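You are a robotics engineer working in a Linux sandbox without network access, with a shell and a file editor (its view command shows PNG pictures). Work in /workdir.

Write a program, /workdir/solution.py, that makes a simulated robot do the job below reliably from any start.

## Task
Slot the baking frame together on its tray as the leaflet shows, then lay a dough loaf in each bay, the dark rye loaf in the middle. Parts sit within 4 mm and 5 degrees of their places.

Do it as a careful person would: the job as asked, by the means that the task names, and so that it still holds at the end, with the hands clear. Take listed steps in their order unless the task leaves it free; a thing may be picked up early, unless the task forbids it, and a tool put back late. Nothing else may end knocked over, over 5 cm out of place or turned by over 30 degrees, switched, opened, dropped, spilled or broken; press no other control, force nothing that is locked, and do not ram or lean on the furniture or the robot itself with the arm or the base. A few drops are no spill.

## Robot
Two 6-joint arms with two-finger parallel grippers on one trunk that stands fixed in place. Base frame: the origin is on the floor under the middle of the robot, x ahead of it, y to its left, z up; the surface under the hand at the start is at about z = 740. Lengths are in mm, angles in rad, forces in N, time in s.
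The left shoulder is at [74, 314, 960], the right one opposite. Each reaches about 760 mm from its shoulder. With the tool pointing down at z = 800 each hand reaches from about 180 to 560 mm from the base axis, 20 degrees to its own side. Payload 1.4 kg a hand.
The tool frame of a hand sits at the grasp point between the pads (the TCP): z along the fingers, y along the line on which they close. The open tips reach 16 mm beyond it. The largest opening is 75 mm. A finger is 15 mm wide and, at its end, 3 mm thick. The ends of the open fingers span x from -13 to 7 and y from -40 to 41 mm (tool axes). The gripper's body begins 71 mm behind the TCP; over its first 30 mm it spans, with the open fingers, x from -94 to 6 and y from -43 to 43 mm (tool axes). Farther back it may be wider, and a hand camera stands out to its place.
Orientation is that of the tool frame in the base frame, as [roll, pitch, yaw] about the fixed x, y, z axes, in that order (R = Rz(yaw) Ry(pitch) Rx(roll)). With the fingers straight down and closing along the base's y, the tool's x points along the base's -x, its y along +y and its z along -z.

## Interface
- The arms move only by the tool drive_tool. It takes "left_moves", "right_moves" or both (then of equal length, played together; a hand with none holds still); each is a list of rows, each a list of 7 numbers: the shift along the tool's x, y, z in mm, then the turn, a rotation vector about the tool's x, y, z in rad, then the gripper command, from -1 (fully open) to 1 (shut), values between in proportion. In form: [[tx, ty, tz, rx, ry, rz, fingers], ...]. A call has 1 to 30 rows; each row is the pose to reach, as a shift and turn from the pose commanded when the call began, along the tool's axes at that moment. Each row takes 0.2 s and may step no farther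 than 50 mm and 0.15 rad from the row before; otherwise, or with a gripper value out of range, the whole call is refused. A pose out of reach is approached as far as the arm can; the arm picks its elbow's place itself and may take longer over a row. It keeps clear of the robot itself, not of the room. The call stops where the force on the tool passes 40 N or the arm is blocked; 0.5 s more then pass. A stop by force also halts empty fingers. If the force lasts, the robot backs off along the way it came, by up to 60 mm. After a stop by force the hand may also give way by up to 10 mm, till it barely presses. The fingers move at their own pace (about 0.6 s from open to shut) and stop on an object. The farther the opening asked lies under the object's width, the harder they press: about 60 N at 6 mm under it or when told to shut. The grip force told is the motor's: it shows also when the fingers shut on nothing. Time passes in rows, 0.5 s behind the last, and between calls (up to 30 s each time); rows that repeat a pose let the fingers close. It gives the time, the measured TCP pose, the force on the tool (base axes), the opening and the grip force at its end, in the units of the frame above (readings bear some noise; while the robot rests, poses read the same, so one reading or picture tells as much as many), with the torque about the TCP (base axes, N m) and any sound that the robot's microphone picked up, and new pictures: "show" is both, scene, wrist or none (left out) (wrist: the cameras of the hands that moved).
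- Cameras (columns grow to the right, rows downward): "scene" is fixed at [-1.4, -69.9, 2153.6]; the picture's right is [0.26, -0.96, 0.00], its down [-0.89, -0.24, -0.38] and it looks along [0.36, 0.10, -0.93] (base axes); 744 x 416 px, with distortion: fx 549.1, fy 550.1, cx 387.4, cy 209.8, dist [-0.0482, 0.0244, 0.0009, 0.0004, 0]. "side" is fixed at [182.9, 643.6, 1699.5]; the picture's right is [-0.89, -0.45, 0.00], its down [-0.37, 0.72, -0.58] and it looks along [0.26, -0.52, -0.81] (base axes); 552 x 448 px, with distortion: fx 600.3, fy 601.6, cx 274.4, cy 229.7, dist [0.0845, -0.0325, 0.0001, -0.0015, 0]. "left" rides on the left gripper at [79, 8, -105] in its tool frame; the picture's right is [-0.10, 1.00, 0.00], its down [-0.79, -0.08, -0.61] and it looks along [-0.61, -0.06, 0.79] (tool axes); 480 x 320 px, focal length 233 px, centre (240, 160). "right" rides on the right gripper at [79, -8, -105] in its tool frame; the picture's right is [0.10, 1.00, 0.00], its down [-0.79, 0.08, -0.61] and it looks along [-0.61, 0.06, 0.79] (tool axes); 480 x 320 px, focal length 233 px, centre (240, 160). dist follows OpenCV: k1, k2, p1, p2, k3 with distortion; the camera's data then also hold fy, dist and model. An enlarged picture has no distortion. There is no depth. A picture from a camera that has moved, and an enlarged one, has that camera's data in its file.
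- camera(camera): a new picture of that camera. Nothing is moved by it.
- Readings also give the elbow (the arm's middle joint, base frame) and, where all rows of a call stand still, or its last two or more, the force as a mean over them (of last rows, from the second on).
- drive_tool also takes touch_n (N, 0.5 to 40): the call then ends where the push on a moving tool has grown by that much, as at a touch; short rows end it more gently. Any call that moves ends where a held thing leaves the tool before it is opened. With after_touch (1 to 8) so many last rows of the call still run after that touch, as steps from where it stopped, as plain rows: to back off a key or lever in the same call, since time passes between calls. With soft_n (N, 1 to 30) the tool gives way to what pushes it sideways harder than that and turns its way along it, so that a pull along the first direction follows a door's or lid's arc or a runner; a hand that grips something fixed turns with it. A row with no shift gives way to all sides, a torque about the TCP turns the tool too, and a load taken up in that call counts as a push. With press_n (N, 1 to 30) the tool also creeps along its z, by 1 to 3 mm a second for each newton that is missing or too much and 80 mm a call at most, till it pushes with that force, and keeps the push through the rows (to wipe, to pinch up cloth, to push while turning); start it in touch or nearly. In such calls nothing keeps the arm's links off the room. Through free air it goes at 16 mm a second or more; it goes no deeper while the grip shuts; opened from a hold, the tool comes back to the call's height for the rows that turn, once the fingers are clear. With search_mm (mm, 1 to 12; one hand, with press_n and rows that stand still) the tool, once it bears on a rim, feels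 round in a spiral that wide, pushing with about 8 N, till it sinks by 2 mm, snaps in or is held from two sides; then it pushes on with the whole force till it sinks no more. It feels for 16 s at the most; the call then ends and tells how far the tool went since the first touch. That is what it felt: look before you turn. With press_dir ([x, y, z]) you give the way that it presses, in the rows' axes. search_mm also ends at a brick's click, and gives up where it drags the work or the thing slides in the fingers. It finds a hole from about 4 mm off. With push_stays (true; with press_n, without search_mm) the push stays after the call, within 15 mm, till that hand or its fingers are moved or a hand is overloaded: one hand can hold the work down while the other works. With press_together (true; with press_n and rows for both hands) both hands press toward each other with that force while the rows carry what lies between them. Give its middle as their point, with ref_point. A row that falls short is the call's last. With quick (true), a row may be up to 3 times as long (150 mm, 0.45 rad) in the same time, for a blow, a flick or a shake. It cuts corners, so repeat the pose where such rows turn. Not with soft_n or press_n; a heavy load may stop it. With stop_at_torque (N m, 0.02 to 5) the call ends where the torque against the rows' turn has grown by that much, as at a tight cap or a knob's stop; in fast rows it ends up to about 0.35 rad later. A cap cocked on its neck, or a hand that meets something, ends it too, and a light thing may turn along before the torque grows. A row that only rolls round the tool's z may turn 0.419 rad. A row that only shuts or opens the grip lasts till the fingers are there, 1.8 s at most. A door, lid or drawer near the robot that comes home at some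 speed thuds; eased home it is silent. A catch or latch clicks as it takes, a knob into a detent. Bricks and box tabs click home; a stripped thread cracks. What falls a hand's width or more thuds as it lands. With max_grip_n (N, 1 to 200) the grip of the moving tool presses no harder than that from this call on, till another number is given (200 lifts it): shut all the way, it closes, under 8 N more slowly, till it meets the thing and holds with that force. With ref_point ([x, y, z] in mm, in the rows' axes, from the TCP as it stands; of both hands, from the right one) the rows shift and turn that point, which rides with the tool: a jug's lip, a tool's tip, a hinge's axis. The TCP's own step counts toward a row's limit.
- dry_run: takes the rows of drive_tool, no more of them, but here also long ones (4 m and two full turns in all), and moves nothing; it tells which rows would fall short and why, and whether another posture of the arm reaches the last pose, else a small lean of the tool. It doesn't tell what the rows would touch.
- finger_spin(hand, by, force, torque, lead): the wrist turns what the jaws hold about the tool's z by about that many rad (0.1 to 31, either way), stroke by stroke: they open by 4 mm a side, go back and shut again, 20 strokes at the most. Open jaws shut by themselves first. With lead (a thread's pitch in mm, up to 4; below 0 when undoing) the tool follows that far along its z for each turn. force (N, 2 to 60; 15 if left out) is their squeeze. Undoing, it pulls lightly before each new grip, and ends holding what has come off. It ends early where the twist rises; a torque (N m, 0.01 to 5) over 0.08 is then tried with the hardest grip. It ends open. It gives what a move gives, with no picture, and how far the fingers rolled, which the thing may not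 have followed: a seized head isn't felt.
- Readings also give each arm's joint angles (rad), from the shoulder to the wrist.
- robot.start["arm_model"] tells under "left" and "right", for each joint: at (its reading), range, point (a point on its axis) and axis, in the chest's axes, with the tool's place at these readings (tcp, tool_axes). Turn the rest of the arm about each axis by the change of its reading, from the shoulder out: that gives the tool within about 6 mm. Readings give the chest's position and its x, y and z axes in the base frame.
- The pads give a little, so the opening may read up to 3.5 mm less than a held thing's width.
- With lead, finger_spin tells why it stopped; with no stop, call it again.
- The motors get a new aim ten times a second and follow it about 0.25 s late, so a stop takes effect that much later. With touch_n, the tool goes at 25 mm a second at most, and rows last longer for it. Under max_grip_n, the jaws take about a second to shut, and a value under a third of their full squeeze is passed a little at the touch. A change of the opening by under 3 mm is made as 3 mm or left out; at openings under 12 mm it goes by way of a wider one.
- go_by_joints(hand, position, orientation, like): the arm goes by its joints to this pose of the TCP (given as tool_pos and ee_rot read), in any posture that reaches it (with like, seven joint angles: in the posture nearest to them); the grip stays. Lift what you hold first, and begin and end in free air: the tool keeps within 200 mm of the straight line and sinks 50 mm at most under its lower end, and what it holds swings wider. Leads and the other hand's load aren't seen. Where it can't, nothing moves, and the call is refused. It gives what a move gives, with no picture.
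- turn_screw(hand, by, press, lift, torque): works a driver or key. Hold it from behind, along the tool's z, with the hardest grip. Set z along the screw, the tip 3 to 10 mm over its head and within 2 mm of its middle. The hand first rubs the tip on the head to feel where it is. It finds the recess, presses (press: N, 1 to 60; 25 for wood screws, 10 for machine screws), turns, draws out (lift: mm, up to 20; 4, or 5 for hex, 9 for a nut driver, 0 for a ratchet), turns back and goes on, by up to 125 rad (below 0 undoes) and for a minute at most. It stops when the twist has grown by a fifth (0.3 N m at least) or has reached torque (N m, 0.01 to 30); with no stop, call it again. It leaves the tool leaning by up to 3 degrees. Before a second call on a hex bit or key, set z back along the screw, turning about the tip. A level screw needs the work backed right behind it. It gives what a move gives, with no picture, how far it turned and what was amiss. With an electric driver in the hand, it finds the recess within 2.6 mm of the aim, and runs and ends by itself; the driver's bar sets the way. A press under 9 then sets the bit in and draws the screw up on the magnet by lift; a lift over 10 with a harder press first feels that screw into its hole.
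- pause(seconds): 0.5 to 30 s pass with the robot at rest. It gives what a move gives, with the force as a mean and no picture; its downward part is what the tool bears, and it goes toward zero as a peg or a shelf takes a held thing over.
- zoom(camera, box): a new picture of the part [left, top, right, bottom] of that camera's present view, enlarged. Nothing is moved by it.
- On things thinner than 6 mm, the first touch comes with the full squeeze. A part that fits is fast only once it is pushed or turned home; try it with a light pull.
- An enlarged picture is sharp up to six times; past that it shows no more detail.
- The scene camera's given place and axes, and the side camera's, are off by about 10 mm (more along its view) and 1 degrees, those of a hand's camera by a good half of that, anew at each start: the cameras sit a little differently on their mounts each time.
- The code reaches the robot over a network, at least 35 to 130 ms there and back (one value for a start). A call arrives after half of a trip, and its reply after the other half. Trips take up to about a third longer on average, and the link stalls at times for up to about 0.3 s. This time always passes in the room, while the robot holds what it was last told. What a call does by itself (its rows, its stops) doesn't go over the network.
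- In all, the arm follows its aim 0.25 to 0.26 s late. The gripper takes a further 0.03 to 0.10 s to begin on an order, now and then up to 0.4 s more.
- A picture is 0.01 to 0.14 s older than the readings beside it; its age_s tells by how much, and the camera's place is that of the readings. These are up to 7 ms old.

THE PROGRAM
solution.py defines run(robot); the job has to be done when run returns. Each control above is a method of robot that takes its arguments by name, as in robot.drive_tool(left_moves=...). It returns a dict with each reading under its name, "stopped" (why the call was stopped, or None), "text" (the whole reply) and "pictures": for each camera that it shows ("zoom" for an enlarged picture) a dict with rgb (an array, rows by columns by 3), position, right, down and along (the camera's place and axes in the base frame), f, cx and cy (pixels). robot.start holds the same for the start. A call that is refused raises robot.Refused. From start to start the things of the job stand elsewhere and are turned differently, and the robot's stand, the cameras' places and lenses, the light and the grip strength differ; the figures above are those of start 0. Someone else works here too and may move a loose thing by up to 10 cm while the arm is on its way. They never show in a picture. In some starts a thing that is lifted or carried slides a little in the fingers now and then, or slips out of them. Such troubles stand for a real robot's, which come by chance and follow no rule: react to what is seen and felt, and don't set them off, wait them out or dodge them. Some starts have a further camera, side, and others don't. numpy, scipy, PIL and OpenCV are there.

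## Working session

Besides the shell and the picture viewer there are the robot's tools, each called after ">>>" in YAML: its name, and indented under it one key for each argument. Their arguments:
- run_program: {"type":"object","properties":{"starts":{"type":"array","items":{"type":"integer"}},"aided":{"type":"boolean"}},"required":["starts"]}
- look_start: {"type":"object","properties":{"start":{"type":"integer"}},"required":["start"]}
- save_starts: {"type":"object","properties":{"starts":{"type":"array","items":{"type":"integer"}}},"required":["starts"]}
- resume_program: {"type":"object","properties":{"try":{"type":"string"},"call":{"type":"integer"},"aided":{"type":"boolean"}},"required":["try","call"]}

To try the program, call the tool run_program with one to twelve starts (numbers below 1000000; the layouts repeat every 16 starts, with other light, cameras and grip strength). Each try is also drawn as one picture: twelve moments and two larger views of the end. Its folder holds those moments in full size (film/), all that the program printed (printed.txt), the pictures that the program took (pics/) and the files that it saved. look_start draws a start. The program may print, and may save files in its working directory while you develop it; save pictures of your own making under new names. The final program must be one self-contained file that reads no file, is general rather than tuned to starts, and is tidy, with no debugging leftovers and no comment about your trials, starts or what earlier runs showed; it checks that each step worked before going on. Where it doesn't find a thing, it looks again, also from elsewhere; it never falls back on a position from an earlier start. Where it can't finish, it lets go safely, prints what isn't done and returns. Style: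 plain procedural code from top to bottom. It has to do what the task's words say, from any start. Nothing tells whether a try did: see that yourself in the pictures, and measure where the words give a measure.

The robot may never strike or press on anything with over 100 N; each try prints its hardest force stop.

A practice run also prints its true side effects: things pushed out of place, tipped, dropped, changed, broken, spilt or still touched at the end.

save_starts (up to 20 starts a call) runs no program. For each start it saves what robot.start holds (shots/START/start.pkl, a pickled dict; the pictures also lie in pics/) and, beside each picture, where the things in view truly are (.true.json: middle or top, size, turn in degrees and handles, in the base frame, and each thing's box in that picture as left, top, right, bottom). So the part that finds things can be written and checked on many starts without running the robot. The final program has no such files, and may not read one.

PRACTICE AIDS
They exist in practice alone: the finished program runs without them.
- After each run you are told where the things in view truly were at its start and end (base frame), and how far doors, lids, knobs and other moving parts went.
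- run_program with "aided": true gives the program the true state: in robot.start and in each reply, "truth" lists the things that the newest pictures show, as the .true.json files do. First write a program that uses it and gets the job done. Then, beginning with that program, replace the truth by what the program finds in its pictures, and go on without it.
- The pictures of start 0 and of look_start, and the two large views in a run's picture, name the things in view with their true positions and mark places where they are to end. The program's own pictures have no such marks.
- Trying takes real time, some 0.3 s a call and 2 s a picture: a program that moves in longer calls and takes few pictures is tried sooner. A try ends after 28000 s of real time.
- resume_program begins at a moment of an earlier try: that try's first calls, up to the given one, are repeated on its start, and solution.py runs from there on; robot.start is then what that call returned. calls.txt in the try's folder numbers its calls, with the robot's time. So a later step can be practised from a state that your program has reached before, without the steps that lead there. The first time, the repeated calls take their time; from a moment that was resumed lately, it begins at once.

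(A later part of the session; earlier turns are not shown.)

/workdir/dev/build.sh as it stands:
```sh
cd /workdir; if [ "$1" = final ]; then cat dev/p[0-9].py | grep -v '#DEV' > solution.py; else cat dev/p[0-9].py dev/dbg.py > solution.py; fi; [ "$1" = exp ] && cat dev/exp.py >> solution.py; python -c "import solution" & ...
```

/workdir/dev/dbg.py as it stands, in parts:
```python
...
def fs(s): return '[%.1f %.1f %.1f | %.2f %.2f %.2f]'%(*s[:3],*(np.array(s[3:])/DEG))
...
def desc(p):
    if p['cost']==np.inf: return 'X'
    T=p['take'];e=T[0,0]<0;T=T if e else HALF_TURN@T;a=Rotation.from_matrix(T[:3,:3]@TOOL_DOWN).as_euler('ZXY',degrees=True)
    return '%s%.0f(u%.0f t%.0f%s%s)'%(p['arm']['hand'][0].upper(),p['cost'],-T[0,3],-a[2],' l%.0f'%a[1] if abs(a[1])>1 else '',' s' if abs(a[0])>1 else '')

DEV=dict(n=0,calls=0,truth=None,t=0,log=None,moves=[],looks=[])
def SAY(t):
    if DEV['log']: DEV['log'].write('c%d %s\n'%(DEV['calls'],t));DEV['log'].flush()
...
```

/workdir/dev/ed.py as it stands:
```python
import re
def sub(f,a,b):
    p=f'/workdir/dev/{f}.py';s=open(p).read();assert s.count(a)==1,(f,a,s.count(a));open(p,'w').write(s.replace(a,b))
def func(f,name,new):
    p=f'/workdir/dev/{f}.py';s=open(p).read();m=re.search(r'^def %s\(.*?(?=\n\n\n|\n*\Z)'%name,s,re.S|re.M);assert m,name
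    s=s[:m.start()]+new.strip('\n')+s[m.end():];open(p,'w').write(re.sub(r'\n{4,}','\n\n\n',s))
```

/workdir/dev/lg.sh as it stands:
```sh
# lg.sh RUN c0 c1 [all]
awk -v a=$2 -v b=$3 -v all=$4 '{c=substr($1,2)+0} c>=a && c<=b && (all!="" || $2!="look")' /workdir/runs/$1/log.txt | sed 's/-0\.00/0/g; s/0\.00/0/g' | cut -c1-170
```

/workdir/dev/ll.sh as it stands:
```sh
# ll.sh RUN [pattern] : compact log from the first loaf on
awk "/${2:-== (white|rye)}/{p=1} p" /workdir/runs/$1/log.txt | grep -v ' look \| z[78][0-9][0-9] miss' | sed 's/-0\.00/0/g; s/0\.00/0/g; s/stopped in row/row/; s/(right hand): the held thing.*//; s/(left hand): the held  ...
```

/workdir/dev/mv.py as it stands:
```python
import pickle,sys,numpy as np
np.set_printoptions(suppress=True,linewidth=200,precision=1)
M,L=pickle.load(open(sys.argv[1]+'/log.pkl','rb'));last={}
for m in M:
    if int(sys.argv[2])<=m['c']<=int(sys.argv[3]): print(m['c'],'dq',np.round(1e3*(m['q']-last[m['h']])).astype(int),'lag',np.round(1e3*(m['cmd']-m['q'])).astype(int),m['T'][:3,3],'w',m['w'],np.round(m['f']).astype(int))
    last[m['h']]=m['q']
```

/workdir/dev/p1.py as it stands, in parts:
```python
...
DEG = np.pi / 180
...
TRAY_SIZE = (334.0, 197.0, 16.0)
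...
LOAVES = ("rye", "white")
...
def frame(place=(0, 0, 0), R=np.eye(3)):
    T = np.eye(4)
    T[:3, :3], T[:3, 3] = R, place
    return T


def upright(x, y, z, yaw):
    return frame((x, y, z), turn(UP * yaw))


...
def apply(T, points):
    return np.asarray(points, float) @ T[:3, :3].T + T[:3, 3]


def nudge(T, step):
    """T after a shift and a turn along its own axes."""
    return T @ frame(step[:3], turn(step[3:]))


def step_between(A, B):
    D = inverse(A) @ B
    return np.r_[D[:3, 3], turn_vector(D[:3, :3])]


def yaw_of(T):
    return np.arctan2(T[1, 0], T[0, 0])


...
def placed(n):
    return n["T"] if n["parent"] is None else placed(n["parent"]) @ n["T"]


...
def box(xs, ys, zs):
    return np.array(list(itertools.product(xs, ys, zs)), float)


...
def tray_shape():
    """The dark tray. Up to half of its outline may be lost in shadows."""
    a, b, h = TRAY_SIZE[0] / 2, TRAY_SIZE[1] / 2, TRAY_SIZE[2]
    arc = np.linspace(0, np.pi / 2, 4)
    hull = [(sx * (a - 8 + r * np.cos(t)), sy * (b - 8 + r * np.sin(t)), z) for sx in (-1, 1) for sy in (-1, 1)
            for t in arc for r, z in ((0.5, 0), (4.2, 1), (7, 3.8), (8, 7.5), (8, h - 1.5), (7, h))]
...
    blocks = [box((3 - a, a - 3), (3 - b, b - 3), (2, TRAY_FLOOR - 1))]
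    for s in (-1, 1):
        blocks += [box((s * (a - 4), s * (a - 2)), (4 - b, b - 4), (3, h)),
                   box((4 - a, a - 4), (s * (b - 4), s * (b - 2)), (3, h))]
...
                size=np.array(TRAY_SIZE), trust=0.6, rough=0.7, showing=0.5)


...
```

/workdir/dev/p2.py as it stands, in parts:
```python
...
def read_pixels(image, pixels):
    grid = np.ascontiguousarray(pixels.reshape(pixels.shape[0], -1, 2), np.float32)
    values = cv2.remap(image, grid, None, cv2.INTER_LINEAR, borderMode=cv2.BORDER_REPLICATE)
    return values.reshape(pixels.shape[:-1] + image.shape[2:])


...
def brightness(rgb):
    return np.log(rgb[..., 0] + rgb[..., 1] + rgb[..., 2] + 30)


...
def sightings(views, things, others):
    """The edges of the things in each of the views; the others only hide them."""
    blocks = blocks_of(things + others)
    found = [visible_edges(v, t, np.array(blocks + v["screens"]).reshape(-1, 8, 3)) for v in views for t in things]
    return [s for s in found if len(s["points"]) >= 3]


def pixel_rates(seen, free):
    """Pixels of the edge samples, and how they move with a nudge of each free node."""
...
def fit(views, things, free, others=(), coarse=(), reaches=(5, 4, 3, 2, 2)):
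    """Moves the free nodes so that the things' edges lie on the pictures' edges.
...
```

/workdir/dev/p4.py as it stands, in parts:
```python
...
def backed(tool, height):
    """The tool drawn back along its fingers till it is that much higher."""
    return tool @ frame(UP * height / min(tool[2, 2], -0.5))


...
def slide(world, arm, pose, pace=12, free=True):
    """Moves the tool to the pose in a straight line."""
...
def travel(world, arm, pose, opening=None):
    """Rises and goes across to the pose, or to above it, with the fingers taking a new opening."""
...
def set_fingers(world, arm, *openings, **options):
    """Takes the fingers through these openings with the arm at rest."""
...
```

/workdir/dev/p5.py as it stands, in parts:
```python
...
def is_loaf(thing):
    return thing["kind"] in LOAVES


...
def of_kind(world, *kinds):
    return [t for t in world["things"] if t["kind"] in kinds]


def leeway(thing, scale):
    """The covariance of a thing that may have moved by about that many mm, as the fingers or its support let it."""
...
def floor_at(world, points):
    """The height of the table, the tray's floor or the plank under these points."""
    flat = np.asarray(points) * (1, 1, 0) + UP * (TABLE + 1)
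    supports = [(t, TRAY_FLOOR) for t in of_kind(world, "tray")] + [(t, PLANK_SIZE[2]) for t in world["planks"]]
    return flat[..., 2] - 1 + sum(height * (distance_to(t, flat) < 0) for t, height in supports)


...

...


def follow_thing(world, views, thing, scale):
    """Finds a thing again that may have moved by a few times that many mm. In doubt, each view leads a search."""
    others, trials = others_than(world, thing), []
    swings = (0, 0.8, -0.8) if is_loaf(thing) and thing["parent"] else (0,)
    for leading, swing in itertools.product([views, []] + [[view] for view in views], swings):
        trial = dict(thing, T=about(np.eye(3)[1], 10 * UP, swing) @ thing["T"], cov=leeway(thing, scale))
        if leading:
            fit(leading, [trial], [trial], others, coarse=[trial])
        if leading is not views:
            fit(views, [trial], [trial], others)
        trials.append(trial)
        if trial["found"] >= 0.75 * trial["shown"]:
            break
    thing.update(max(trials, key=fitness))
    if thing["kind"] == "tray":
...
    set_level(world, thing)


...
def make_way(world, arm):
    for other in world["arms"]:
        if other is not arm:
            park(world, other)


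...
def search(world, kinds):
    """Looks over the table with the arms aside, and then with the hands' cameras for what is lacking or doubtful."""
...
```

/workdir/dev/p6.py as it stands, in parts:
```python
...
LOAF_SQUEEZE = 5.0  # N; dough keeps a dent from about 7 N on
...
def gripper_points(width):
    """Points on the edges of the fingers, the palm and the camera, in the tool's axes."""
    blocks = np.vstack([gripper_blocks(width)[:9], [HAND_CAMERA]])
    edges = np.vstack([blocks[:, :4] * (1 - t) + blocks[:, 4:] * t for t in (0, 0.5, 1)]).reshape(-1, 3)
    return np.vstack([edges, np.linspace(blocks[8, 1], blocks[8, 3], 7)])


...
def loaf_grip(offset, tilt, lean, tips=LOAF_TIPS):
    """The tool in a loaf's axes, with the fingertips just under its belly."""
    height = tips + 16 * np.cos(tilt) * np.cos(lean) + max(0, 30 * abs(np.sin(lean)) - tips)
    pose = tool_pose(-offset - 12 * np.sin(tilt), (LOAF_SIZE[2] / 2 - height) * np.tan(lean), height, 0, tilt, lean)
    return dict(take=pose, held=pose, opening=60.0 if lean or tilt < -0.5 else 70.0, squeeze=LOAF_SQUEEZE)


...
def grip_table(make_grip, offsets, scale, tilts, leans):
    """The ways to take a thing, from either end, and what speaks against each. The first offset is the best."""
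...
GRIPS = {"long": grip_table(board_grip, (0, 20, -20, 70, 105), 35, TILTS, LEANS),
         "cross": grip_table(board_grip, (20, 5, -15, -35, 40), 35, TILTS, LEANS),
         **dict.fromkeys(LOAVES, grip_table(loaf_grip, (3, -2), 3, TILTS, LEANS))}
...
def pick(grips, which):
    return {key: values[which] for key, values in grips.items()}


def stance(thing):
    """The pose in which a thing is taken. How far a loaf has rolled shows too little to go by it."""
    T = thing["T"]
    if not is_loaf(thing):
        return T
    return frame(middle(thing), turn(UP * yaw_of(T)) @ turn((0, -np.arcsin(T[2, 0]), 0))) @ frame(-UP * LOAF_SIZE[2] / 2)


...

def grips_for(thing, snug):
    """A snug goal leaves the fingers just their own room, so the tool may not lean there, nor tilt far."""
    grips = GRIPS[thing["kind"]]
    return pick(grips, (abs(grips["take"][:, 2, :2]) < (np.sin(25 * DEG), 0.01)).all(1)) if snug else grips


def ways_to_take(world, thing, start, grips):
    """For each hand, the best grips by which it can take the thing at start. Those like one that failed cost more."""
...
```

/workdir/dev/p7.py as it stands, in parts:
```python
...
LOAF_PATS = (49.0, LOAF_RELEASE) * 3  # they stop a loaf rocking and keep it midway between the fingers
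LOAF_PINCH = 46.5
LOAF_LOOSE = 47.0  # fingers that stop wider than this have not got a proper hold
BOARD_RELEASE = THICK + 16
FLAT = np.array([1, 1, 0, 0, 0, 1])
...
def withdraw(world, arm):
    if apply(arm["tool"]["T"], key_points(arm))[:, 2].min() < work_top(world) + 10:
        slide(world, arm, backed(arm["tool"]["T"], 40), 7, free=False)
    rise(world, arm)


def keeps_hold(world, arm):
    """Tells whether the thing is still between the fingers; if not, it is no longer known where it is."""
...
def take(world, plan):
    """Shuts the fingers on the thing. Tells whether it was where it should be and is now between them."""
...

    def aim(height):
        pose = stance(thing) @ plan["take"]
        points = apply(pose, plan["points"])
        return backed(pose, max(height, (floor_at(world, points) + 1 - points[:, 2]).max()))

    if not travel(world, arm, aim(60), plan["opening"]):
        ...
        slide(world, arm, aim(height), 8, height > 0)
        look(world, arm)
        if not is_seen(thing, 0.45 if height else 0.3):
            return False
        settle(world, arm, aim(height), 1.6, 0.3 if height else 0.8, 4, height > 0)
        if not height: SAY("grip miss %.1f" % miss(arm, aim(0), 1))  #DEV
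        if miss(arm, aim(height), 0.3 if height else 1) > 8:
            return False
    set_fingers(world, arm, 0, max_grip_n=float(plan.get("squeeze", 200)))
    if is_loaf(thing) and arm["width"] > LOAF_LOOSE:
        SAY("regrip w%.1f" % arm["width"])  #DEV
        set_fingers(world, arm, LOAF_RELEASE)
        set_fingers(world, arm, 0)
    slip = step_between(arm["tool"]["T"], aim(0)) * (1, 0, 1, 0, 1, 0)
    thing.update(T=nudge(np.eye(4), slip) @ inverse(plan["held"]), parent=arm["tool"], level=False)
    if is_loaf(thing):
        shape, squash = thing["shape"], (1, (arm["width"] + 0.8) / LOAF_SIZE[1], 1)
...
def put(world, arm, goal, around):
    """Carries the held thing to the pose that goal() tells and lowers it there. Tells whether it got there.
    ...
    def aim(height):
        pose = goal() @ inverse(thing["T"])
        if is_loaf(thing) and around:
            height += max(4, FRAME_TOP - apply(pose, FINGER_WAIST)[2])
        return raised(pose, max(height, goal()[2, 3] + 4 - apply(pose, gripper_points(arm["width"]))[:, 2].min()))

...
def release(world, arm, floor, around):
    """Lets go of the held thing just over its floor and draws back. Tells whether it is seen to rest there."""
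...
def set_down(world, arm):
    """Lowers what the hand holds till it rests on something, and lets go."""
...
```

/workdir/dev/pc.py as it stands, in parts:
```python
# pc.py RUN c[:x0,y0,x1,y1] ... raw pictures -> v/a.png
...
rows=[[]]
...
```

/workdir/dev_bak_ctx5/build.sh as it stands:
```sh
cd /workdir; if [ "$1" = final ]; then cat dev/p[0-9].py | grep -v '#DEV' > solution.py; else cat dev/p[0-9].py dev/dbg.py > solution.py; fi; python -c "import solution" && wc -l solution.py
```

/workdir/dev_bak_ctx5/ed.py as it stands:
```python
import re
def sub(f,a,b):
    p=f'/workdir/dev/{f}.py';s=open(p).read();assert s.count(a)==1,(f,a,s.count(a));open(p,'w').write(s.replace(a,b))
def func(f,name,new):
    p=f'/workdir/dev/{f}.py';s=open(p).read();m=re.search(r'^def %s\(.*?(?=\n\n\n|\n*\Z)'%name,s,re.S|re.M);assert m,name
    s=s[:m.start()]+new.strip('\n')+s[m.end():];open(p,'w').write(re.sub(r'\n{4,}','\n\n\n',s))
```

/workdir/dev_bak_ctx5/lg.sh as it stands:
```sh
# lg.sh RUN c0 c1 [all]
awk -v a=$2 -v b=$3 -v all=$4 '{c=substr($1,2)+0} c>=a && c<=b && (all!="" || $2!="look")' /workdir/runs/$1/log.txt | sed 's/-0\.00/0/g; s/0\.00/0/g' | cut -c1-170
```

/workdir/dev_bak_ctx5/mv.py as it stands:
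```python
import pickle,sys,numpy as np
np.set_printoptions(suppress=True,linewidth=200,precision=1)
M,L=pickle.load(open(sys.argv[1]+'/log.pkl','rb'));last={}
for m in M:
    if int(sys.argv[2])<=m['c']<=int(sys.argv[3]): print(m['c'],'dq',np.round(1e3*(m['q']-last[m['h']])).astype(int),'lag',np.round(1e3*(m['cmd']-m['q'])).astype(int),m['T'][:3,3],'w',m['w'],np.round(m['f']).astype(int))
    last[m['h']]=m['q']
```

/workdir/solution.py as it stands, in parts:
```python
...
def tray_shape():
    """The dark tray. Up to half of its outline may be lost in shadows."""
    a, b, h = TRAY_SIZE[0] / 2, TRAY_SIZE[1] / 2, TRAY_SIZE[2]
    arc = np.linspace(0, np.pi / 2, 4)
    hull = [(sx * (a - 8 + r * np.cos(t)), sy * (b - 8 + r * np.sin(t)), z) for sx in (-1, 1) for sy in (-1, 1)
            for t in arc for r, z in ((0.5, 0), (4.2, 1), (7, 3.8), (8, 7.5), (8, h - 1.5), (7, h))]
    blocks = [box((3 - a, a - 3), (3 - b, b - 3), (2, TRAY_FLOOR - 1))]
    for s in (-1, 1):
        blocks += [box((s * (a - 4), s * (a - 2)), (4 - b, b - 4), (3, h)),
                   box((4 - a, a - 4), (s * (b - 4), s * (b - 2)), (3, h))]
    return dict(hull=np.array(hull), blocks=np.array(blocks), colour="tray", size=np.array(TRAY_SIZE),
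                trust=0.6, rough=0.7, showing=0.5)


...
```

```bash
cd /workdir && cat > /tmp/e3.py <<'EOF'
exec(open('/workdir/dev/ed.py').read())
sub('p5','''def follow_thing(world''','''def snap_to_rim(views, tray, others):
    """Shifts the tray to where both edges of its rim show. Its outline alone may fit a shadow's edge as well."""
    shape, shifts = tray["shape"], np.arange(-7, 7.1, 0.5)
    steps = box(shifts, shifts, np.arange(-2, 3) * 0.005) @ np.eye(6)[[0, 1, 5]]
    score = -np.sum((steps * (1, 1, 0, 0, 0, 150) / 3) ** 2, 1)
    for hull in (shape["hull"], shape["mouth"]):
        edge = dict(tray, shape=dict(shape, hull=hull, blocks=shape["blocks"][:1]))
        for seen in sightings(views, [edge], others):
            pixels, J, normals, weight = (a[::2] for a in (*pixel_rates(seen, [edge]), seen["normals"], seen["weight"]))
            moved, light = pixels + np.einsum("nkd,sd->snk", J, steps), brightness(seen["view"]["image"])
            score += np.tanh((read_pixels(light, moved + normals) - read_pixels(light, moved - normals)) / 0.2) @ weight
    tray.update(T=nudge(tray["T"], steps[score.argmax()]), cov=leeway(tray, 1.5))
    fit(views, [tray], [tray], others, reaches=(2, 2))


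def follow_thing(world''')
sub('p5','''    thing.update(max(trials, key=fitness))
    set_level''','''    thing.update(max(trials, key=fitness))
    if thing["kind"] == "tray":
        snap_to_rim(views, thing, others)
    set_level''')
sub('p1','''    blocks = [box((3 - a''','''    mouth = [(x - 2 * np.sign(x), y - 2 * np.sign(y), z) for x, y, z in hull if z == h]
    blocks = [box((3 - a''')
sub('p1','''    return dict(hull=np.array(hull), blocks=np.array(blocks), colour="tray", size=np.array(TRAY_SIZE),
                trust''','''    return dict(hull=np.array(hull), mouth=np.array(mouth), blocks=np.array(blocks), colour="tray",
                size=np.array(TRAY_SIZE), trust''')
EOF
python /tmp/e3.py; sed -i 's/^VAR=\[None,(.1,1,0).*/VAR=[None,None,None]/' dev/t8.py; python dev/t8.py | sed 's/np.float64//g' | uniq
for r in $(ls runs | grep -E '^0(2[2-9]|3)'); do [ -f runs/$r/log.txt ] && sh dev/ll.sh $r "== (white|rye)" 170 | grep -E '^c[0-9]+ +(white|rye) [-0-9]+ [LR][0-9]+\(u[-0-9]+ t-(16|24)' | sed "s/^/$r /"; done | cut -c1-190
```

```text
[0.39 4.8  5.08 4.37]
0 None med 0.14 >1.5: 1 >2.5: 0 [('155', 140, (2.5)), ('142', 153, (1.1)), ('173', 538, (1.0)), ('166', 20, (1.0))]
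[0.43 6.59 4.55 5.7 ]
1 None med 0.40 >1.5: 10 >2.5: 3 [('171', 161, (4.5)), ('175', 330, (3.3)), ('5', 141, (2.5)), ('3', 447, (2.4))]
022_start109 c650   rye 0 R1(u1 t-16); gm 1.1; in hand [0.4 0 1.2 | 0 -0 0.9] w44.8; left at [-0.2 2.5 -0 | 0 0 -0.9];
025_start139 c476   white -88 R8(u-6 t-16); gm 9.2; SEARCH;
025_start139 c495   white -88 R14(u1 t-16); gm 8.9; SEARCH;
025_start139 c514   white -88 R20(u1 t-16);
029_start1 c1168   rye 0 R6(u-0 t-16); SEARCH;
032_start173 c390   rye 0 R1(u-2 t-24); gm 1.1; in hand [1.3 0.1 1.1 | -0 2.4 -0.1] w43.7; PUT FAILED; in hand [1 0.2 0.3 | -0 3 -0.7] w43.7; PUT FAILED; in hand [0.4 0.2 -0.1 | -0 3.
032_start173 c455   rye 0 R8(u-2 t-24); gm 1.7; in hand [2.2 0.2 0.6 | -0 1.9 -0.3] w44.0; PUT FAILED; in hand [1.3 0.1 -0.1 | -0 1.9 -0.4] w44.0; PUT FAILED; in hand [1.1 0.1 -0 | -0
032_start173 c800   rye 0 R15(u-2 t-24); gm 0.8; in hand [0.7 0 -1.6 | 0 1.8 0.4] w43.7; PUT FAILED; in hand [0.4 0 -2.1 | -0 3.8 0.2] w43.7; PUT FAILED; in hand [0.5 0 -1.3 | 0 2.3 0
032_start173 c864   rye 0 R22(u-2 t-24);
```

```bash
cd /workdir && sh dev/lg.sh 032_start172 445 520 1 | grep -v "found\|hover" | cut -c1-110 | head -40; python dev/mv.py runs/032_start172 452 460; python dev/mv.py runs/032_start172 494 502
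```

```text
c445   look 39/39 67/73 109/112 r d[-1.5 -0.9 0.4 | 0.16 -0.19 0.17] w:0.86
c445 == detour R13(u5 t8 l-30) (540.0 -380.0 752.0) yaw 22.50 tilt 0.0 0.0
c449   look 13/13 55/55 133/142 r d[0.7 0.8 -0.5 | -0.06 0.01 -0.01] w:0.92
c451   look 87/90 r d[-0.1 -0.2 -0.1 | -0.02 0.02 0.05]
c455   look 61/64 r d[-0.7 0.1 -0.1 | 0.01 0.03 -0.03]
c458 grip miss 1.6
c459 DROPPED width 0.7
c462 SEARCH
c476   look 0/0 r d[0.0 0.0 0.0 | 0 0 0]
c478   look 286/290 r d[0.6 0.9 0.2 | 0.02 0.10 -0.17]
c478   look 60/60 67/67 22/26 21/25 w:0.93
c478 examined white 171/179 (694.6 -381.9 740.6) yaw 86.95 tilt -1.1 9.1
c478 == white -88.0 X
c487   look 33/33 69/73 49/56 r d[-0.5 -0.4 0.3 | 0.03 -0.06 0.01] w:0.88
c487 == detour R11(u5 t8 l36) (540.0 -410.0 752.0) yaw 135.00 tilt 0.0 0.0
c491   look 25/25 33/34 33/41 r d[-0.5 -0.3 -0.3 | 0.02 0 -0.02] w:0.85
c493   look 39/47 r d[0.3 -0.2 0.2 | 0.01 0 0.03]
c495   look 57/57 r d[-0.9 -1.0 -0.2 | -0.10 0.11 0.03]
c499 grip miss 6.3
c501 STOPPED stopped in row 5 (right hand): the held thing left the tool; the commanded 
c501 DROPPED width 24.1
c503 SEARCH
c517   look 0/0 r d[0.0 0.0 0.0 | 0 0 0]
c519   look 293/295 r d[0.7 1.1 0.3 | 0 -0.01 -0.08]
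c519   look 62/62 66/66 23/23 23/23 w:0.93
c519 examined white 175/175 (710.0 -382.0 739.9) yaw 89.12 tilt -0.7 6.5
c519 == white -88.0 X
452 dq [ 0 -2 -2 11  3  1] lag [  0 -11   1  14  14  13] [ 648.2 -373.   824.5] w 59.8 [ 1 -1 -1]
453 dq [-1  0 -3 10  5  0] lag [  0 -13   2  11  15  16] [ 646.9 -372.7  824.1] w 59.8 [1 0 0]
454 dq [  -5  158 -137  -40    5   16] lag [ -9  28 -24  -7  12  12] [ 669.7 -374.   784.3] w 59.8 [-13   1   2]
456 dq [-16  -1  -5   2  27   0] lag [ -4 -13   4  -4   6   3] [ 671.  -378.7  785.3] w 59.8 [3 0 0]
457 dq [ 2 -1  1 12  7  0] lag [ -3 -14  -2   9  14   2] [ 668.6 -376.3  783.7] w 59.8 [-5  0 -2]
458 dq [-5  0 -2  0 12  9] lag [-10 -15   1 -20  17  10] [ 669.4 -377.1  783.7] w 59.8 [-2  0  0]
459 dq [ -2  -2 -14 -15   7   3] lag [ -8 -13  14  -5  10   7] [ 676.4 -377.5  790.8] w 0.7 [6 1 0]
460 dq [0 0 0 1 0 0] lag [ -8 -13  15  -5  10   7] [ 676.4 -377.5  790.8] w 12.6 [9 0 0]
494 dq [   7  264 -298   25   -3    5] lag [ 5 28 -8  7 -8 10] [ 691.6 -380.9  779.5] w 59.8 [-14   2   4]
496 dq [ 23  -3  -4   1 -74  20] lag [  8 -10  -1  23 -13  12] [ 692.6 -379.8  777.3] w 59.8 [-1 -1  0]
497 dq [  6  -1   0   4 -22  -4] lag [  9 -11  -4  27 -14  -9] [ 692.6 -379.5  777.1] w 59.8 [-5  0 -1]
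498 dq [ -9   1  21 -44  29   2] lag [ -6 -13  12   2  24  12] [ 694.6 -379.5  776.4] w 59.8 [10 -2 -2]
499 dq [ 0 -1  1  2  7  5] lag [ -2 -12  -6  34  18  11] [ 694.1 -378.2  776.7] w 59.8 [ 6  0 -2]
500 dq [ 1 -1  1 19  7  0] lag [ -4 -11  -6  15  11  11] [ 690.9 -375.6  774.8] w 40.1 [3 0 0]
501 dq [  1 -58   0   2   0  -5] lag [   3 -145 -183  294    5   -9] [ 700.3 -376.6  810.7] w 24.1 [0 0 0]
501 dq [  7  12 -17   5  -7  -6] lag [-3  3  2  2 -4 -3] [169.9 544.3 973.5] w 28.6 [0 1 0]
501 dq [0 0 0 0 0 0] lag [   3 -145 -183  294    5   -9] [ 700.3 -376.6  810.7] w 24.1 [0 0 0]
502 dq [0 0 0 0 0 0] lag [0 0 0 0 0 0] [ 700.3 -376.4  810.7] w 36.0 [0 1 0]
```

```bash
cd /workdir && for r in $(ls runs | grep -E '^0(1[5-9]|2|3)'); do [ -f runs/$r/log.txt ] && sh dev/ll.sh $r "== (white|rye)" 150 | grep -E '^c[0-9]+ +detour [LR][0-9]+\(u[-0-9]+ t[-0-9]+ l' | sed "s/^/$r /; s/_start/ /; s/ ([0-9][^;]*;/;/; s/detour//; s/SEARCH.*//; s/left at.*//"; done | cut -c1-110; sed -n '/^def loaf_shape/,/^def /p' dev/p1.py; python -c "
import cv2,numpy as np
ims=[cv2.imread(f'runs/032_start172/l{c}.jpg') for c in (449,455,495)]
a=ims[0];a=cv2.resize(a,(960,a.shape[0]*960//a.shape[1]))
cv2.imwrite('v/a.png',np.vstack([a,np.hstack([i[:,:480] for i in ims[1:]])]))"
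```

```text
015 38 c391    R7(u2 t-8 l-12); gm 5.1; in hand [-1 -0.4 -1.1 | 0 1.5 0.1] w45.4; 
015 41 c484    R76(u12 t45 l-6); gm 1.3; in hand [0.2 -0.1 0.6 | 0 -4 1.6] w44.9; 
015 44 c369    R25(u4 t-0 l24); gm 8.5; 
015 44 c395    R26(u4 t-0 l24); gm 9.0; 
015 44 c419    R27(u4 t-0 l24); gm 11.2; 
018 57 c345    L14(u2 t-8 l-36); gm 1.3; in hand [3.6 -0 -11 | 0 -0.2 0.6] w42.2; 
018 66 c387    R12(u12 t45 l18); gm 1.8; in hand [-5.7 -0.2 -8.1 | 0 -4 -0.5] w44.2; 
022 107 c1008    R28(u2 t-8 l42); 
022 108 c393    R15(u4 t-0 l-30); gm 2.4; STOPPED row 9; DROPPED width 16.0; 
022 108 c426    R12(u2 t-8 l30); gm 2.0; in hand [2.9 0.2 0.1 | 0 -4.9 -0.7] w40.3; 
022 109 c694    R8(u4 t-0 l-24); gm 0.7; in hand [-1.2 0.4 -0.8 | -0 -2.5 1.8] w45.1; 
022 112 c457    R7(u12 t39 l6); gm 1.0; in hand [-0.4 -0 1.2 | 0 -1.4 -0.4] w44.8; 
022 118 c452    R6(u1 t-16 l-12); gm 5.6; in hand [-3.1 -1.3 -9.6 | 0 1.6 0.8] w44.6; 
023 43 c33    R13(u-11 t-39 l-12); gm 7.3; in hand [-3 -1.7 -7.1 | 0 -2.2 -0.2] w45.0; 
024 43 c37    R21(u-11 t-39 l-12); gm 10.1; 
024 59 c50    R21(u-11 t-39 l-6); gm 1.7; in hand [0.5 0 1.1 | -0 -0.4 -0.4] w44.7; 
025 130 c409    R15(u12 t45 l18); gm 2.0; in hand [0.8 -0.2 -1.4 | 0 -10.9 0.1] w45.0; SHORT row 1 (row 1: the
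025 137 c434    L14(u2 t-8 l-36); gm 1.2; STOPPED row 7; DROPPED width 16.2; 
025 139 c414    R22(u-11 t-39 l12); gm 1.8; in hand [-1.3 0.4 0.8 | -0 -1.7 -0.1] w45.2; 
025 139 c522    R9(u1 t-16 l18); gm 1.3; in hand [-0.1 0.5 -1.5 | -0 -0.7 -3.2] w46.2; 
027 140 c383    R14(u5 t8 l-30); gm 0.9; in hand [-1 -0.9 -2.3 | -0.1 1.9 6.0] w39.3; 
027 150 c438    R6(u-0 t-16 l-12); gm 5.7; in hand [-2.2 -0 0.6 | -0 4.3 -0.8] w45.3; 
027 153 c448    L13(u3 t-0 l-36); gm 1.6; STOPPED row 12; DROPPED width 15.0; 
027 155 c290    R25(u-10 t-39 l6); gm 2.8; in hand [-0.6 0.4 -1.5 | -0 -3.1 -1.0] w45.1; 
032 160 c312    R12(u11 t45 l-6); gm 1.8; in hand [-0.1 0.2 -2.7 | -0 -4 -0.8] w44.2; 
032 160 c441    R7(u11 t39 l6); gm 2.1; in hand [0.8 -0.6 -3.1 | 0 -2.7 0.6] w43.5; 
032 166 c494    R7(u-0 t-16 l-12); gm 4.5; in hand [-3.3 -0.4 -1.5 | 0 3.8 0.1] w44.3; 
032 169 c434    L13(u1 t-8 l-36); gm 2.6; STOPPED row 14; DROPPED width 19.6; 
032 171 c300    R29(u-10 t-39 l6); gm 1.1; in hand [-0.3 0.2 0.1 | -0 -0 -0.2] w44.9; 
032 172 c445    R13(u5 t8 l-30); gm 1.6; DROPPED width 0.7; 
032 172 c487    R11(u5 t8 l36); gm 6.3; STOPPED row 5; DROPPED width 24.1; 
032 172 c528    R12(u5 t8 l-36); gm 2.2; STOPPED row 6; DROPPED width 15.6; 
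032 172 c571    R15(u8 t24 l36); gm 1.7; STOPPED row 5; DROPPED width 12.9; 
032 172 c609    R21(u5 t8 l-36); gm 3.3; DROPPED width 0.0; 
032 172 c654    R28(u6 t16 l42); gm 1.5; DROPPED width 0.0; 
032 173 c739    R9(u3 t0 l-30); gm 0.7; in hand [6.5 -1.3 4.8 | -0 -0.9 1.3] w44.8; 
032 173 c872    R8(u3 t-0 l30); gm 1.6; in hand [1.6 0.3 1.5 | 0.1 -1.8 0.1] w43.4; 
def loaf_shape(colour, p=2.5, q=2.3, belly=14.8):
    """A rounded loaf along x, with its origin under its middle; it is widest at the height of its belly."""
    around, up = np.meshgrid(np.arange(48) * np.pi / 24, np.linspace(-1.4, 1.4, 21))
    rays = np.stack([np.cos(around) * np.cos(up), np.sin(around) * np.cos(up), np.sin(up)], -1).reshape(-1, 3)
    x, y, z = abs(rays.T)
    x, y, z = rays.T / ((x ** p + y ** p) ** (q / p) + z ** q) ** (1 / q)
    length, width, height = LOAF_SIZE
    hull = np.stack([x * length / 2, y * width / 2, np.maximum(belly + z * np.where(z > 0, height - belly, 20), 0)], 1)
    core = box((-34, 34), (-17, 17), (7, 29))
    return dict(hull=hull, blocks=core[None], colour=colour, size=np.array(LOAF_SIZE), trust=0.35, rough=1.3)


def outline_samples(line, eye, spacing=3.0):
```

View /workdir/v/a.png

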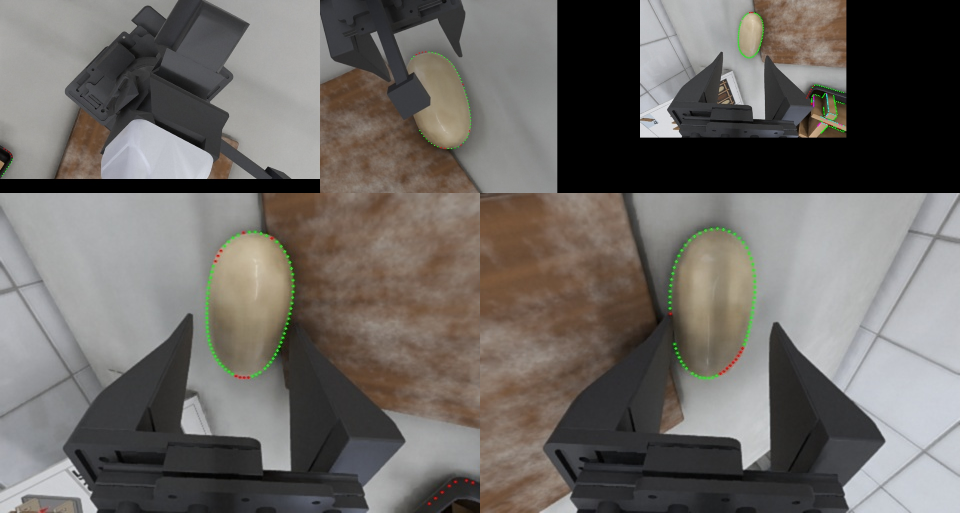

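```bash
cd /workdir; cat > /tmp/e4.py <<'EOF'
exec(open('/workdir/dev/ed.py').read())
sub('p6','max(0, 30 * abs(np.sin(lean)) - tips)','max(0, 23 * abs(np.sin(lean)) - tips)')
sub('p7','''    def aim(height):
        pose = stance(thing) @ plan["take"]
        points = apply(pose, plan["points"])
        return backed(pose, max(height, (floor_at(world, points) + 1 - points[:, 2]).max()))
''','''    def aim(height, points=plan["points"], gap=1):
        pose = stance(thing) @ plan["take"]
        points = apply(pose, points)
        return backed(pose, max(height, (floor_at(world, points) + gap - points[:, 2]).max()))
''')
sub('p7','''    set_fingers(world, arm, 0, max_grip_n=float''','''    if is_loaf(thing) and abs(plan["take"][2, 1]) > 0.25 and TUCK:
        set_fingers(world, arm, TUCK[0], max_grip_n=LOAF_SQUEEZE)
        slide(world, arm, aim(0, gripper_points(TUCK[0]), TUCK[1]), 3, free=False)
        SAY("tucked " + fs(step_between(aim(0), arm["tool"]["T"])))  #DEV
    set_fingers(world, arm, 0, max_grip_n=float''')
sub('p7','LOAF_PINCH = 46.5\n','LOAF_PINCH = 46.5\nTUCK = (50, -2)\n')
func('p6','grips_for','''
def grips_for(thing, snug):
    """A snug goal leaves the fingers just their own room, so the tool may not lean there, nor tilt far."""
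    grips = GRIPS[thing["kind"]]
    tilt, lean = -np.arcsin(grips["take"][:, 2, :2].T) / DEG
    return pick(grips, (abs(tilt) < 25) & (abs(lean) < 1) & (tilt > (-17 if is_loaf(thing) else -25))) if snug else grips
''')
EOF
python /tmp/e4.py; python - <<'EOF'
exec(open('/workdir/dev/lib.py').read())
g=grips_for(dict(kind='rye'),True);print(sorted({desc(dict(pick(g,i),arm=dict(hand='r'))).split()[-1] for i in range(len(g['cost']))}))
EOF
cat > dev/exp.py <<'EOF'
# experiment: leaning grips on loaves
SETS=[(36,(50,-2),5),(36,(50,-2),3.5),(36,(47,-4),5),(42,(50,-2),5),(42,(47,-4),3.5)]
def assemble(world):
    global TUCK
    for i in range(10):
        search(world,('tray','rye','white'));L,TUCK,sq=SETS[i%5]
        G=grip_table(lambda *a:dict(loaf_grip(*a),squeeze=sq),(3,-2),3,(0,8,-8,16),(L,-L));ps=[]
        for t in of_kind(world,*LOAVES):
            if t['overturned']: continue
            ps+=[dict(pick(g,0),arm=a,thing=t) for a,g in ways_to_take(world,t,stance(t),G)]
        if not ps: SAY('== none');continue
        p=min(ps,key=lambda p:p['cost']);arm=p['arm'];t=p['thing'];SAY('== LEAN %s %s'%(str(SETS[i%5]).replace(' ',''),desc(p)));make_way(world,arm)
        if take(world,p):
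            w0=arm['width'];home=upright(*placed(t)[:3,3],yaw_of(placed(t)));T=arm['tool']['T']
            if travel(world,arm,frame((0,70,0))@T) and put(world,arm,lambda:home,[]): SAY('HELD %.1f %.1f'%(w0,arm['width']));release(world,arm,home[2,3],[])
            elif keeps_hold(world,arm): set_down(world,arm)
        withdraw(world,arm)
EOF
sh dev/build.sh exp
```

```text
['t-0)', 't-16)', 't-8)', 't16)', 't24)', 't8)']
2307 solution.py
```

>>> run_program:
  starts: [10,14]
  aided: true

```text
start 10: the program ran to its end; ended at 646 s after 388 calls; force stops 0; side effects: none; picture: runs/033_start10/film.png
truly, at the start (base frame, mm): frame baking tray middle [369.0, -30.0, 748.0], turned -88.0 degrees; long frame side middle [499.0, -71.0, 767.0], turned -90.0 degrees; long frame side middle [539.0, -8.0, 767.0], turned -86.0 degrees; frame cross board middle [426.0, 176.0, 767.0], turned -1.0 degrees; frame cross board middle [383.0, 236.0, 767.0], turned -2.0 degrees; frame cross board middle [316.0, 285.0, 767.0], turned 2.0 degrees; frame cross board middle [398.0, 368.0, 767.0], turned 19.0 degrees; rye dough loaf middle [286.0, -309.0, 771.0], turned 141.0 degrees; white dough loaf middle [419.0, -330.0, 771.0], turned 13.0 degrees; white dough loaf middle [482.0, -445.0, 771.0], turned 102.0 degrees; floured loaf board middle [398.0, -379.0, 746.0], turned -88.0 degrees; baking frame leaflet middle [713.0, -117.0, 873.0], turned -103.0 degrees
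truly, at the end (base frame, mm): frame baking tray middle [369.0, -30.0, 748.0], turned -88.0 degrees; long frame side middle [499.0, -71.0, 767.0], turned -90.0 degrees; long frame side middle [539.0, -8.0, 767.0], turned -86.0 degrees; frame cross board middle [426.0, 176.0, 767.0], turned -1.0 degrees; frame cross board middle [383.0, 236.0, 767.0], turned -2.0 degrees; frame cross board middle [316.0, 285.0, 767.0], turned 2.0 degrees; frame cross board middle [398.0, 368.0, 767.0], turned 19.0 degrees; rye dough loaf middle [246.0, -319.0, 769.0], turned 136.0 degrees; white dough loaf middle [439.0, -394.0, 771.0], turned 14.0 degrees; white dough loaf middle [512.0, -440.0, 771.0], turned 121.0 degrees; floured loaf board middle [398.0, -381.0, 746.0], turned -87.0 degrees
Not in place: the long side -64 mm from the tray's middle; the long side +64 mm from the tray's middle; the cross board -132 mm from the tray's middle; the cross board -44 mm from the tray's middle; the cross board +44 mm from the tray's middle; the cross board +132 mm from the tray's middle; the white loaf +88 mm from the tray's middle; the rye loaf +0 mm from the tray's middle; the white loaf -88 mm from the tray's middle.
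calls 388 real 465

start 14: the program ran to its end; ended at 847 s after 437 calls; force stops 0; side effects: none; picture: runs/033_start14/film.png
truly, at the start (base frame, mm): frame baking tray middle [424.0, 68.0, 748.0], turned -82.0 degrees; long frame side middle [594.0, 77.0, 767.0], turned -93.0 degrees; long frame side middle [671.0, 54.0, 767.0], turned -81.0 degrees; frame cross board middle [577.0, 282.0, 767.0], turned 1.0 degrees; frame cross board middle [543.0, 340.0, 767.0], turned -8.0 degrees; frame cross board middle [463.0, 396.0, 767.0], turned -1.0 degrees; frame cross board middle [518.0, 471.0, 767.0], turned 10.0 degrees; rye dough loaf middle [369.0, -354.0, 771.0], turned 107.0 degrees; white dough loaf middle [454.0, -293.0, 771.0], turned -96.0 degrees; white dough loaf middle [615.0, -287.0, 766.0], turned -131.0 degrees; floured loaf board middle [454.0, -293.0, 746.0], turned -91.0 degrees
truly, at the end (base frame, mm): frame baking tray middle [424.0, 68.0, 748.0], turned -82.0 degrees; long frame side middle [594.0, 77.0, 767.0], turned -93.0 degrees; long frame side middle [671.0, 54.0, 767.0], turned -81.0 degrees; frame cross board middle [577.0, 282.0, 767.0], turned 1.0 degrees; frame cross board middle [543.0, 340.0, 767.0], turned -8.0 degrees; frame cross board middle [463.0, 396.0, 767.0], turned -1.0 degrees; frame cross board middle [518.0, 471.0, 767.0], turned 10.0 degrees; rye dough loaf middle [369.0, -354.0, 771.0], turned 107.0 degrees; white dough loaf middle [454.0, -293.0, 771.0], turned -96.0 degrees; white dough loaf middle [698.0, -253.0, 759.0], turned -100.0 degrees; floured loaf board middle [454.0, -293.0, 746.0], turned -91.0 degrees
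Not in place: the long side -64 mm from the tray's middle; the long side +64 mm from the tray's middle; the cross board -132 mm from the tray's middle; the cross board -44 mm from the tray's middle; the cross board +44 mm from the tray's middle; the cross board +132 mm from the tray's middle; the white loaf +88 mm from the tray's middle; the rye loaf +0 mm from the tray's middle; the white loaf -88 mm from the tray's middle.
calls 437 real 588
```

```bash
cd /workdir && for s in 10 14; do sh dev/ll.sh 033_start$s "==" 250 | sed 's/SEARCH.*//; s/ | [^]]*\]/]/g; s/in hand [^;]*;//; s/found.*//; s/lost.*//; s/examined.*//'; done
```

```text
c38   LEAN (36,(50,-2),5) R9(u3 t0 l-36); gm 0.8; tucked [0.3 1.1 0.9];  HELD 42.8 42.8;
c73   LEAN (36,(50,-2),3.5) R11(u6 t16 l-36); gm 0.4; tucked [0.2 0.5 5.3];  HELD 44.6 44.6;
c106   LEAN (36,(47,-4),5) R11(u6 t16 l-36); gm 1.6; STOPPED row 4; tucked [-0.4 -0.5 5.4];  HELD 40.9 40.9;
c142   LEAN (42,(50,-2),5) R23(u5 t8 l-42); gm 2.1; tucked [-1.1 0.5 7.5];  HELD 38.4 39.1;
c177   LEAN (42,(47,-4),3.5) R24(u3 t-0 l-42); gm 1.3; tucked [-0.9 -0.3 6.2];  STOPPED row 5; 
c217   LEAN (36,(50,-2),5) R12(u6 t16 l-36); gm 1.0; tucked [0.5 0.2 4.2];  HELD 41.2 41.4;
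c252   LEAN (36,(50,-2),3.5) R13(u5 t8 l-36); gm 1.2; tucked [0 -1 5.8];  HELD 43.7 43.7;
c285   LEAN (36,(47,-4),5) R14(u3 t-0 l36); gm 1.1; tucked [0.7 4 7];  HELD 42.3 42.3;
c320   LEAN (42,(50,-2),5) R24(u3 t-0 l42); gm 3.7; tucked [-0.3 0.6 4.2];  
c364   LEAN (42,(47,-4),3.5) R22(u3 t-0 l-42); gm 1.6; tucked [0.9 -0.9 5.6];  STOPPED row 30; DROPPED width 19.3; FINAL l(inf inf inf) l(inf inf inf) c(inf inf inf) c(inf inf inf) c(inf inf 


c40   LEAN (36,(50,-2),5) R12(u-0 t8 l-36); gm 3.6; tucked [-1.7 -1.8 9.5];  
c81   LEAN (36,(50,-2),3.5) R16(u6 t16 l-36); gm 1.7; tucked [-3 -2.3 5.9];  HELD 44.3 44.5; SHORT row 1 (row 1: the arm can't take that pose from this posture; short by 0 mm and 0.02 rad);
c119   LEAN (36,(47,-4),5) R15(u5 t8 l-36); gm 2.7; tucked [-2.3 -4.4 5.1];  
c163   LEAN (42,(50,-2),5) R25(u5 t8 l-42); gm 2.6; tucked [-2 -2.7 6.5];  
c205   LEAN (42,(47,-4),3.5) R25(u5 t8 l-42); gm 3.9; tucked [-1.9 -2.3 7.5];  
c248   LEAN (36,(50,-2),5) R15(u5 t8 l-36); gm 3.5; tucked [-2.8 -1 3.9];  HELD 43.1 43.3;
c287   LEAN (36,(50,-2),3.5) R14(u5 t8 l-36); gm 2.1; tucked [-1.8 -1 3.5];  
c327   LEAN (36,(47,-4),5) R15(u5 t8 l-36); gm 3.5; STOPPED row 4; tucked [-1.7 -5.5 6.5];  
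c372   LEAN (42,(50,-2),5) R26(u3 t-0 l-42); gm 2.2; tucked [-2.3 -2.1 4.7];  
c415   LEAN (42,(47,-4),3.5) R27(u3 t-0 l-42); gm 2.4; tucked [-0.4 -3.1 6.5]; STOPPED row 8; DROPPED width 22.6; FINAL l(inf inf inf) l(inf inf inf) c(inf inf inf) c(inf inf inf) c(inf inf inf) c(inf inf inf) w(inf inf inf) r(inf inf 
```

```bash
cd /workdir && sh dev/lg.sh 033_start14 40 81 1 | cut -c1-110 | head -14;  grep "in hand" runs/033_start14/log.txt; python dev/mv.py runs/033_start14 53 64; python dev/pc.py 033_start14 58 2>&1 | tail -1
```

```text
c40 == LEAN (36,(50,-2),5) R12(u-0 t8 l-36)
c44   look 0/0 76/78 103/110 r d[1.4 -0.1 -0.8 | -0.11 0.03 -0.11] w:0.92
c46   look 84/84 r d[0.7 0.0 0.1 | -0.07 0 -0.02]
c48   look 56/56 r d[-0.4 0.2 -0.5 | 0.06 0.05 -0.02]
c52 grip miss 3.6
c54 tucked [-1.7 -1.8 9.5 | -0.14 -0.46 0.15]
c61   look 0/0 7/8 99/121 r d[0.9 0.4 -0.4 | -0.06 0.08 -0.18] w:0.60
c61 in hand [2.1 6.0 10.8 | -1.06 -32.57 26.75] w41.2
c71 lost white 0.27 15/87
c71 found white 1.00 0.84 (618.0 -268.3 746.7) yaw 43.38 tilt 4.8 4.3
c79   look 92/94 r d[-1.2 -1.2 0.4 | 0.08 -0.09 0.26]
c81   look 273/303 r d[-0.0 0.2 0.1 | 0.01 0.19 -0.07]
c81   look 67/67 74/74 28/30 27/27 w:0.94
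c81 examined white 198/200 (620.6 -271.7 739.3) yaw 38.23 tilt -1.8 -0.0
c61 in hand [2.1 6.0 10.8 | -1.06 -32.57 26.75] w41.2
c102 in hand [-1.8 0.1 -0.3 | -5.55 12.74 -25.46] w44.5
c142 in hand [1.9 4.5 5.5 | -1.60 -30.36 26.71] w42.0
c185 in hand [1.1 5.9 5.8 | -2.56 -25.60 31.06] w41.6
c227 in hand [1.6 7.4 9.8 | -0.68 -32.68 31.59] w42.4
c271 in hand [3.7 2.6 2.3 | 0.01 5.10 1.45] w43.3
c306 in hand [3.2 4.1 4.9 | -1.58 -30.21 26.56] w42.0
c351 in hand [3.5 6.4 7.4 | -1.98 -31.01 28.30] w42.0
c394 in hand [0.0 3.2 3.7 | -1.25 -30.33 31.30] w39.5
53 dq [-9  1 -1  1 10 -7] lag [-6 -8 -4  1 12 -7] [ 589.9 -269.4  783.5] w 48.5 [ 0  0 -1]
54 dq [ -3  33 -25 -24 -17  15] lag [ -8  29 -14 -13 -18   6] [ 596.3 -271.9  777.8] w 48.5 [-9 -1  2]
55 dq [ 0  6 -3 -4 -9  4] lag [ -8  23 -11  -9  -9   2] [ 597.  -273.2  776.9] w 41.2 [-12  -2   3]
56 dq [   1 -128 -154  280    2    0] lag [ -1 -45 -22   5 -14   4] [ 597.1 -272.6  874.7] w 41.2 [ 0  0 -5]
57 dq [ 134  107 -211  175  -42 -138] lag [  1  32 -50  23 -31  -4] [ 585.9 -203.5  875.3] w 41.2 [-14  -6  -2]
58 dq [-164 -255  479 -411  142  112] lag [ -4 -48  15 -31   5  13] [ 594.9 -275.7  875.1] w 41.2 [13  4 -2]
62 dq [   1   47  114 -213    3    3] lag [ -5 -95 -99 182   2  10] [ 601.5 -273.8  831.9] w 41.2 [0 0 1]
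62 dq [  3   6 -14   2   2   4] lag [  1  14 -12   9   3  11] [169.5 542.  970.4] w 75.0 [-1 -3 -2]
62 dq [0 0 0 0 0 0] lag [ -5 -95 -99 182   2  10] [ 601.5 -273.8  831.9] w 41.2 [0 0 1]
63 dq [  0   0   7 -30   0   4] lag [ 0  0 -7 30  0 -4] [ 605.5 -273.3  832.4] w 55.3 [3 1 2]
64 dq [  40 -154  147    5  -26  -27] lag [  9 -43  -7  61 -10 -17] [ 578.6 -261.6  865.1] w 55.3 [10  1 -2]
KeyError: 58
```

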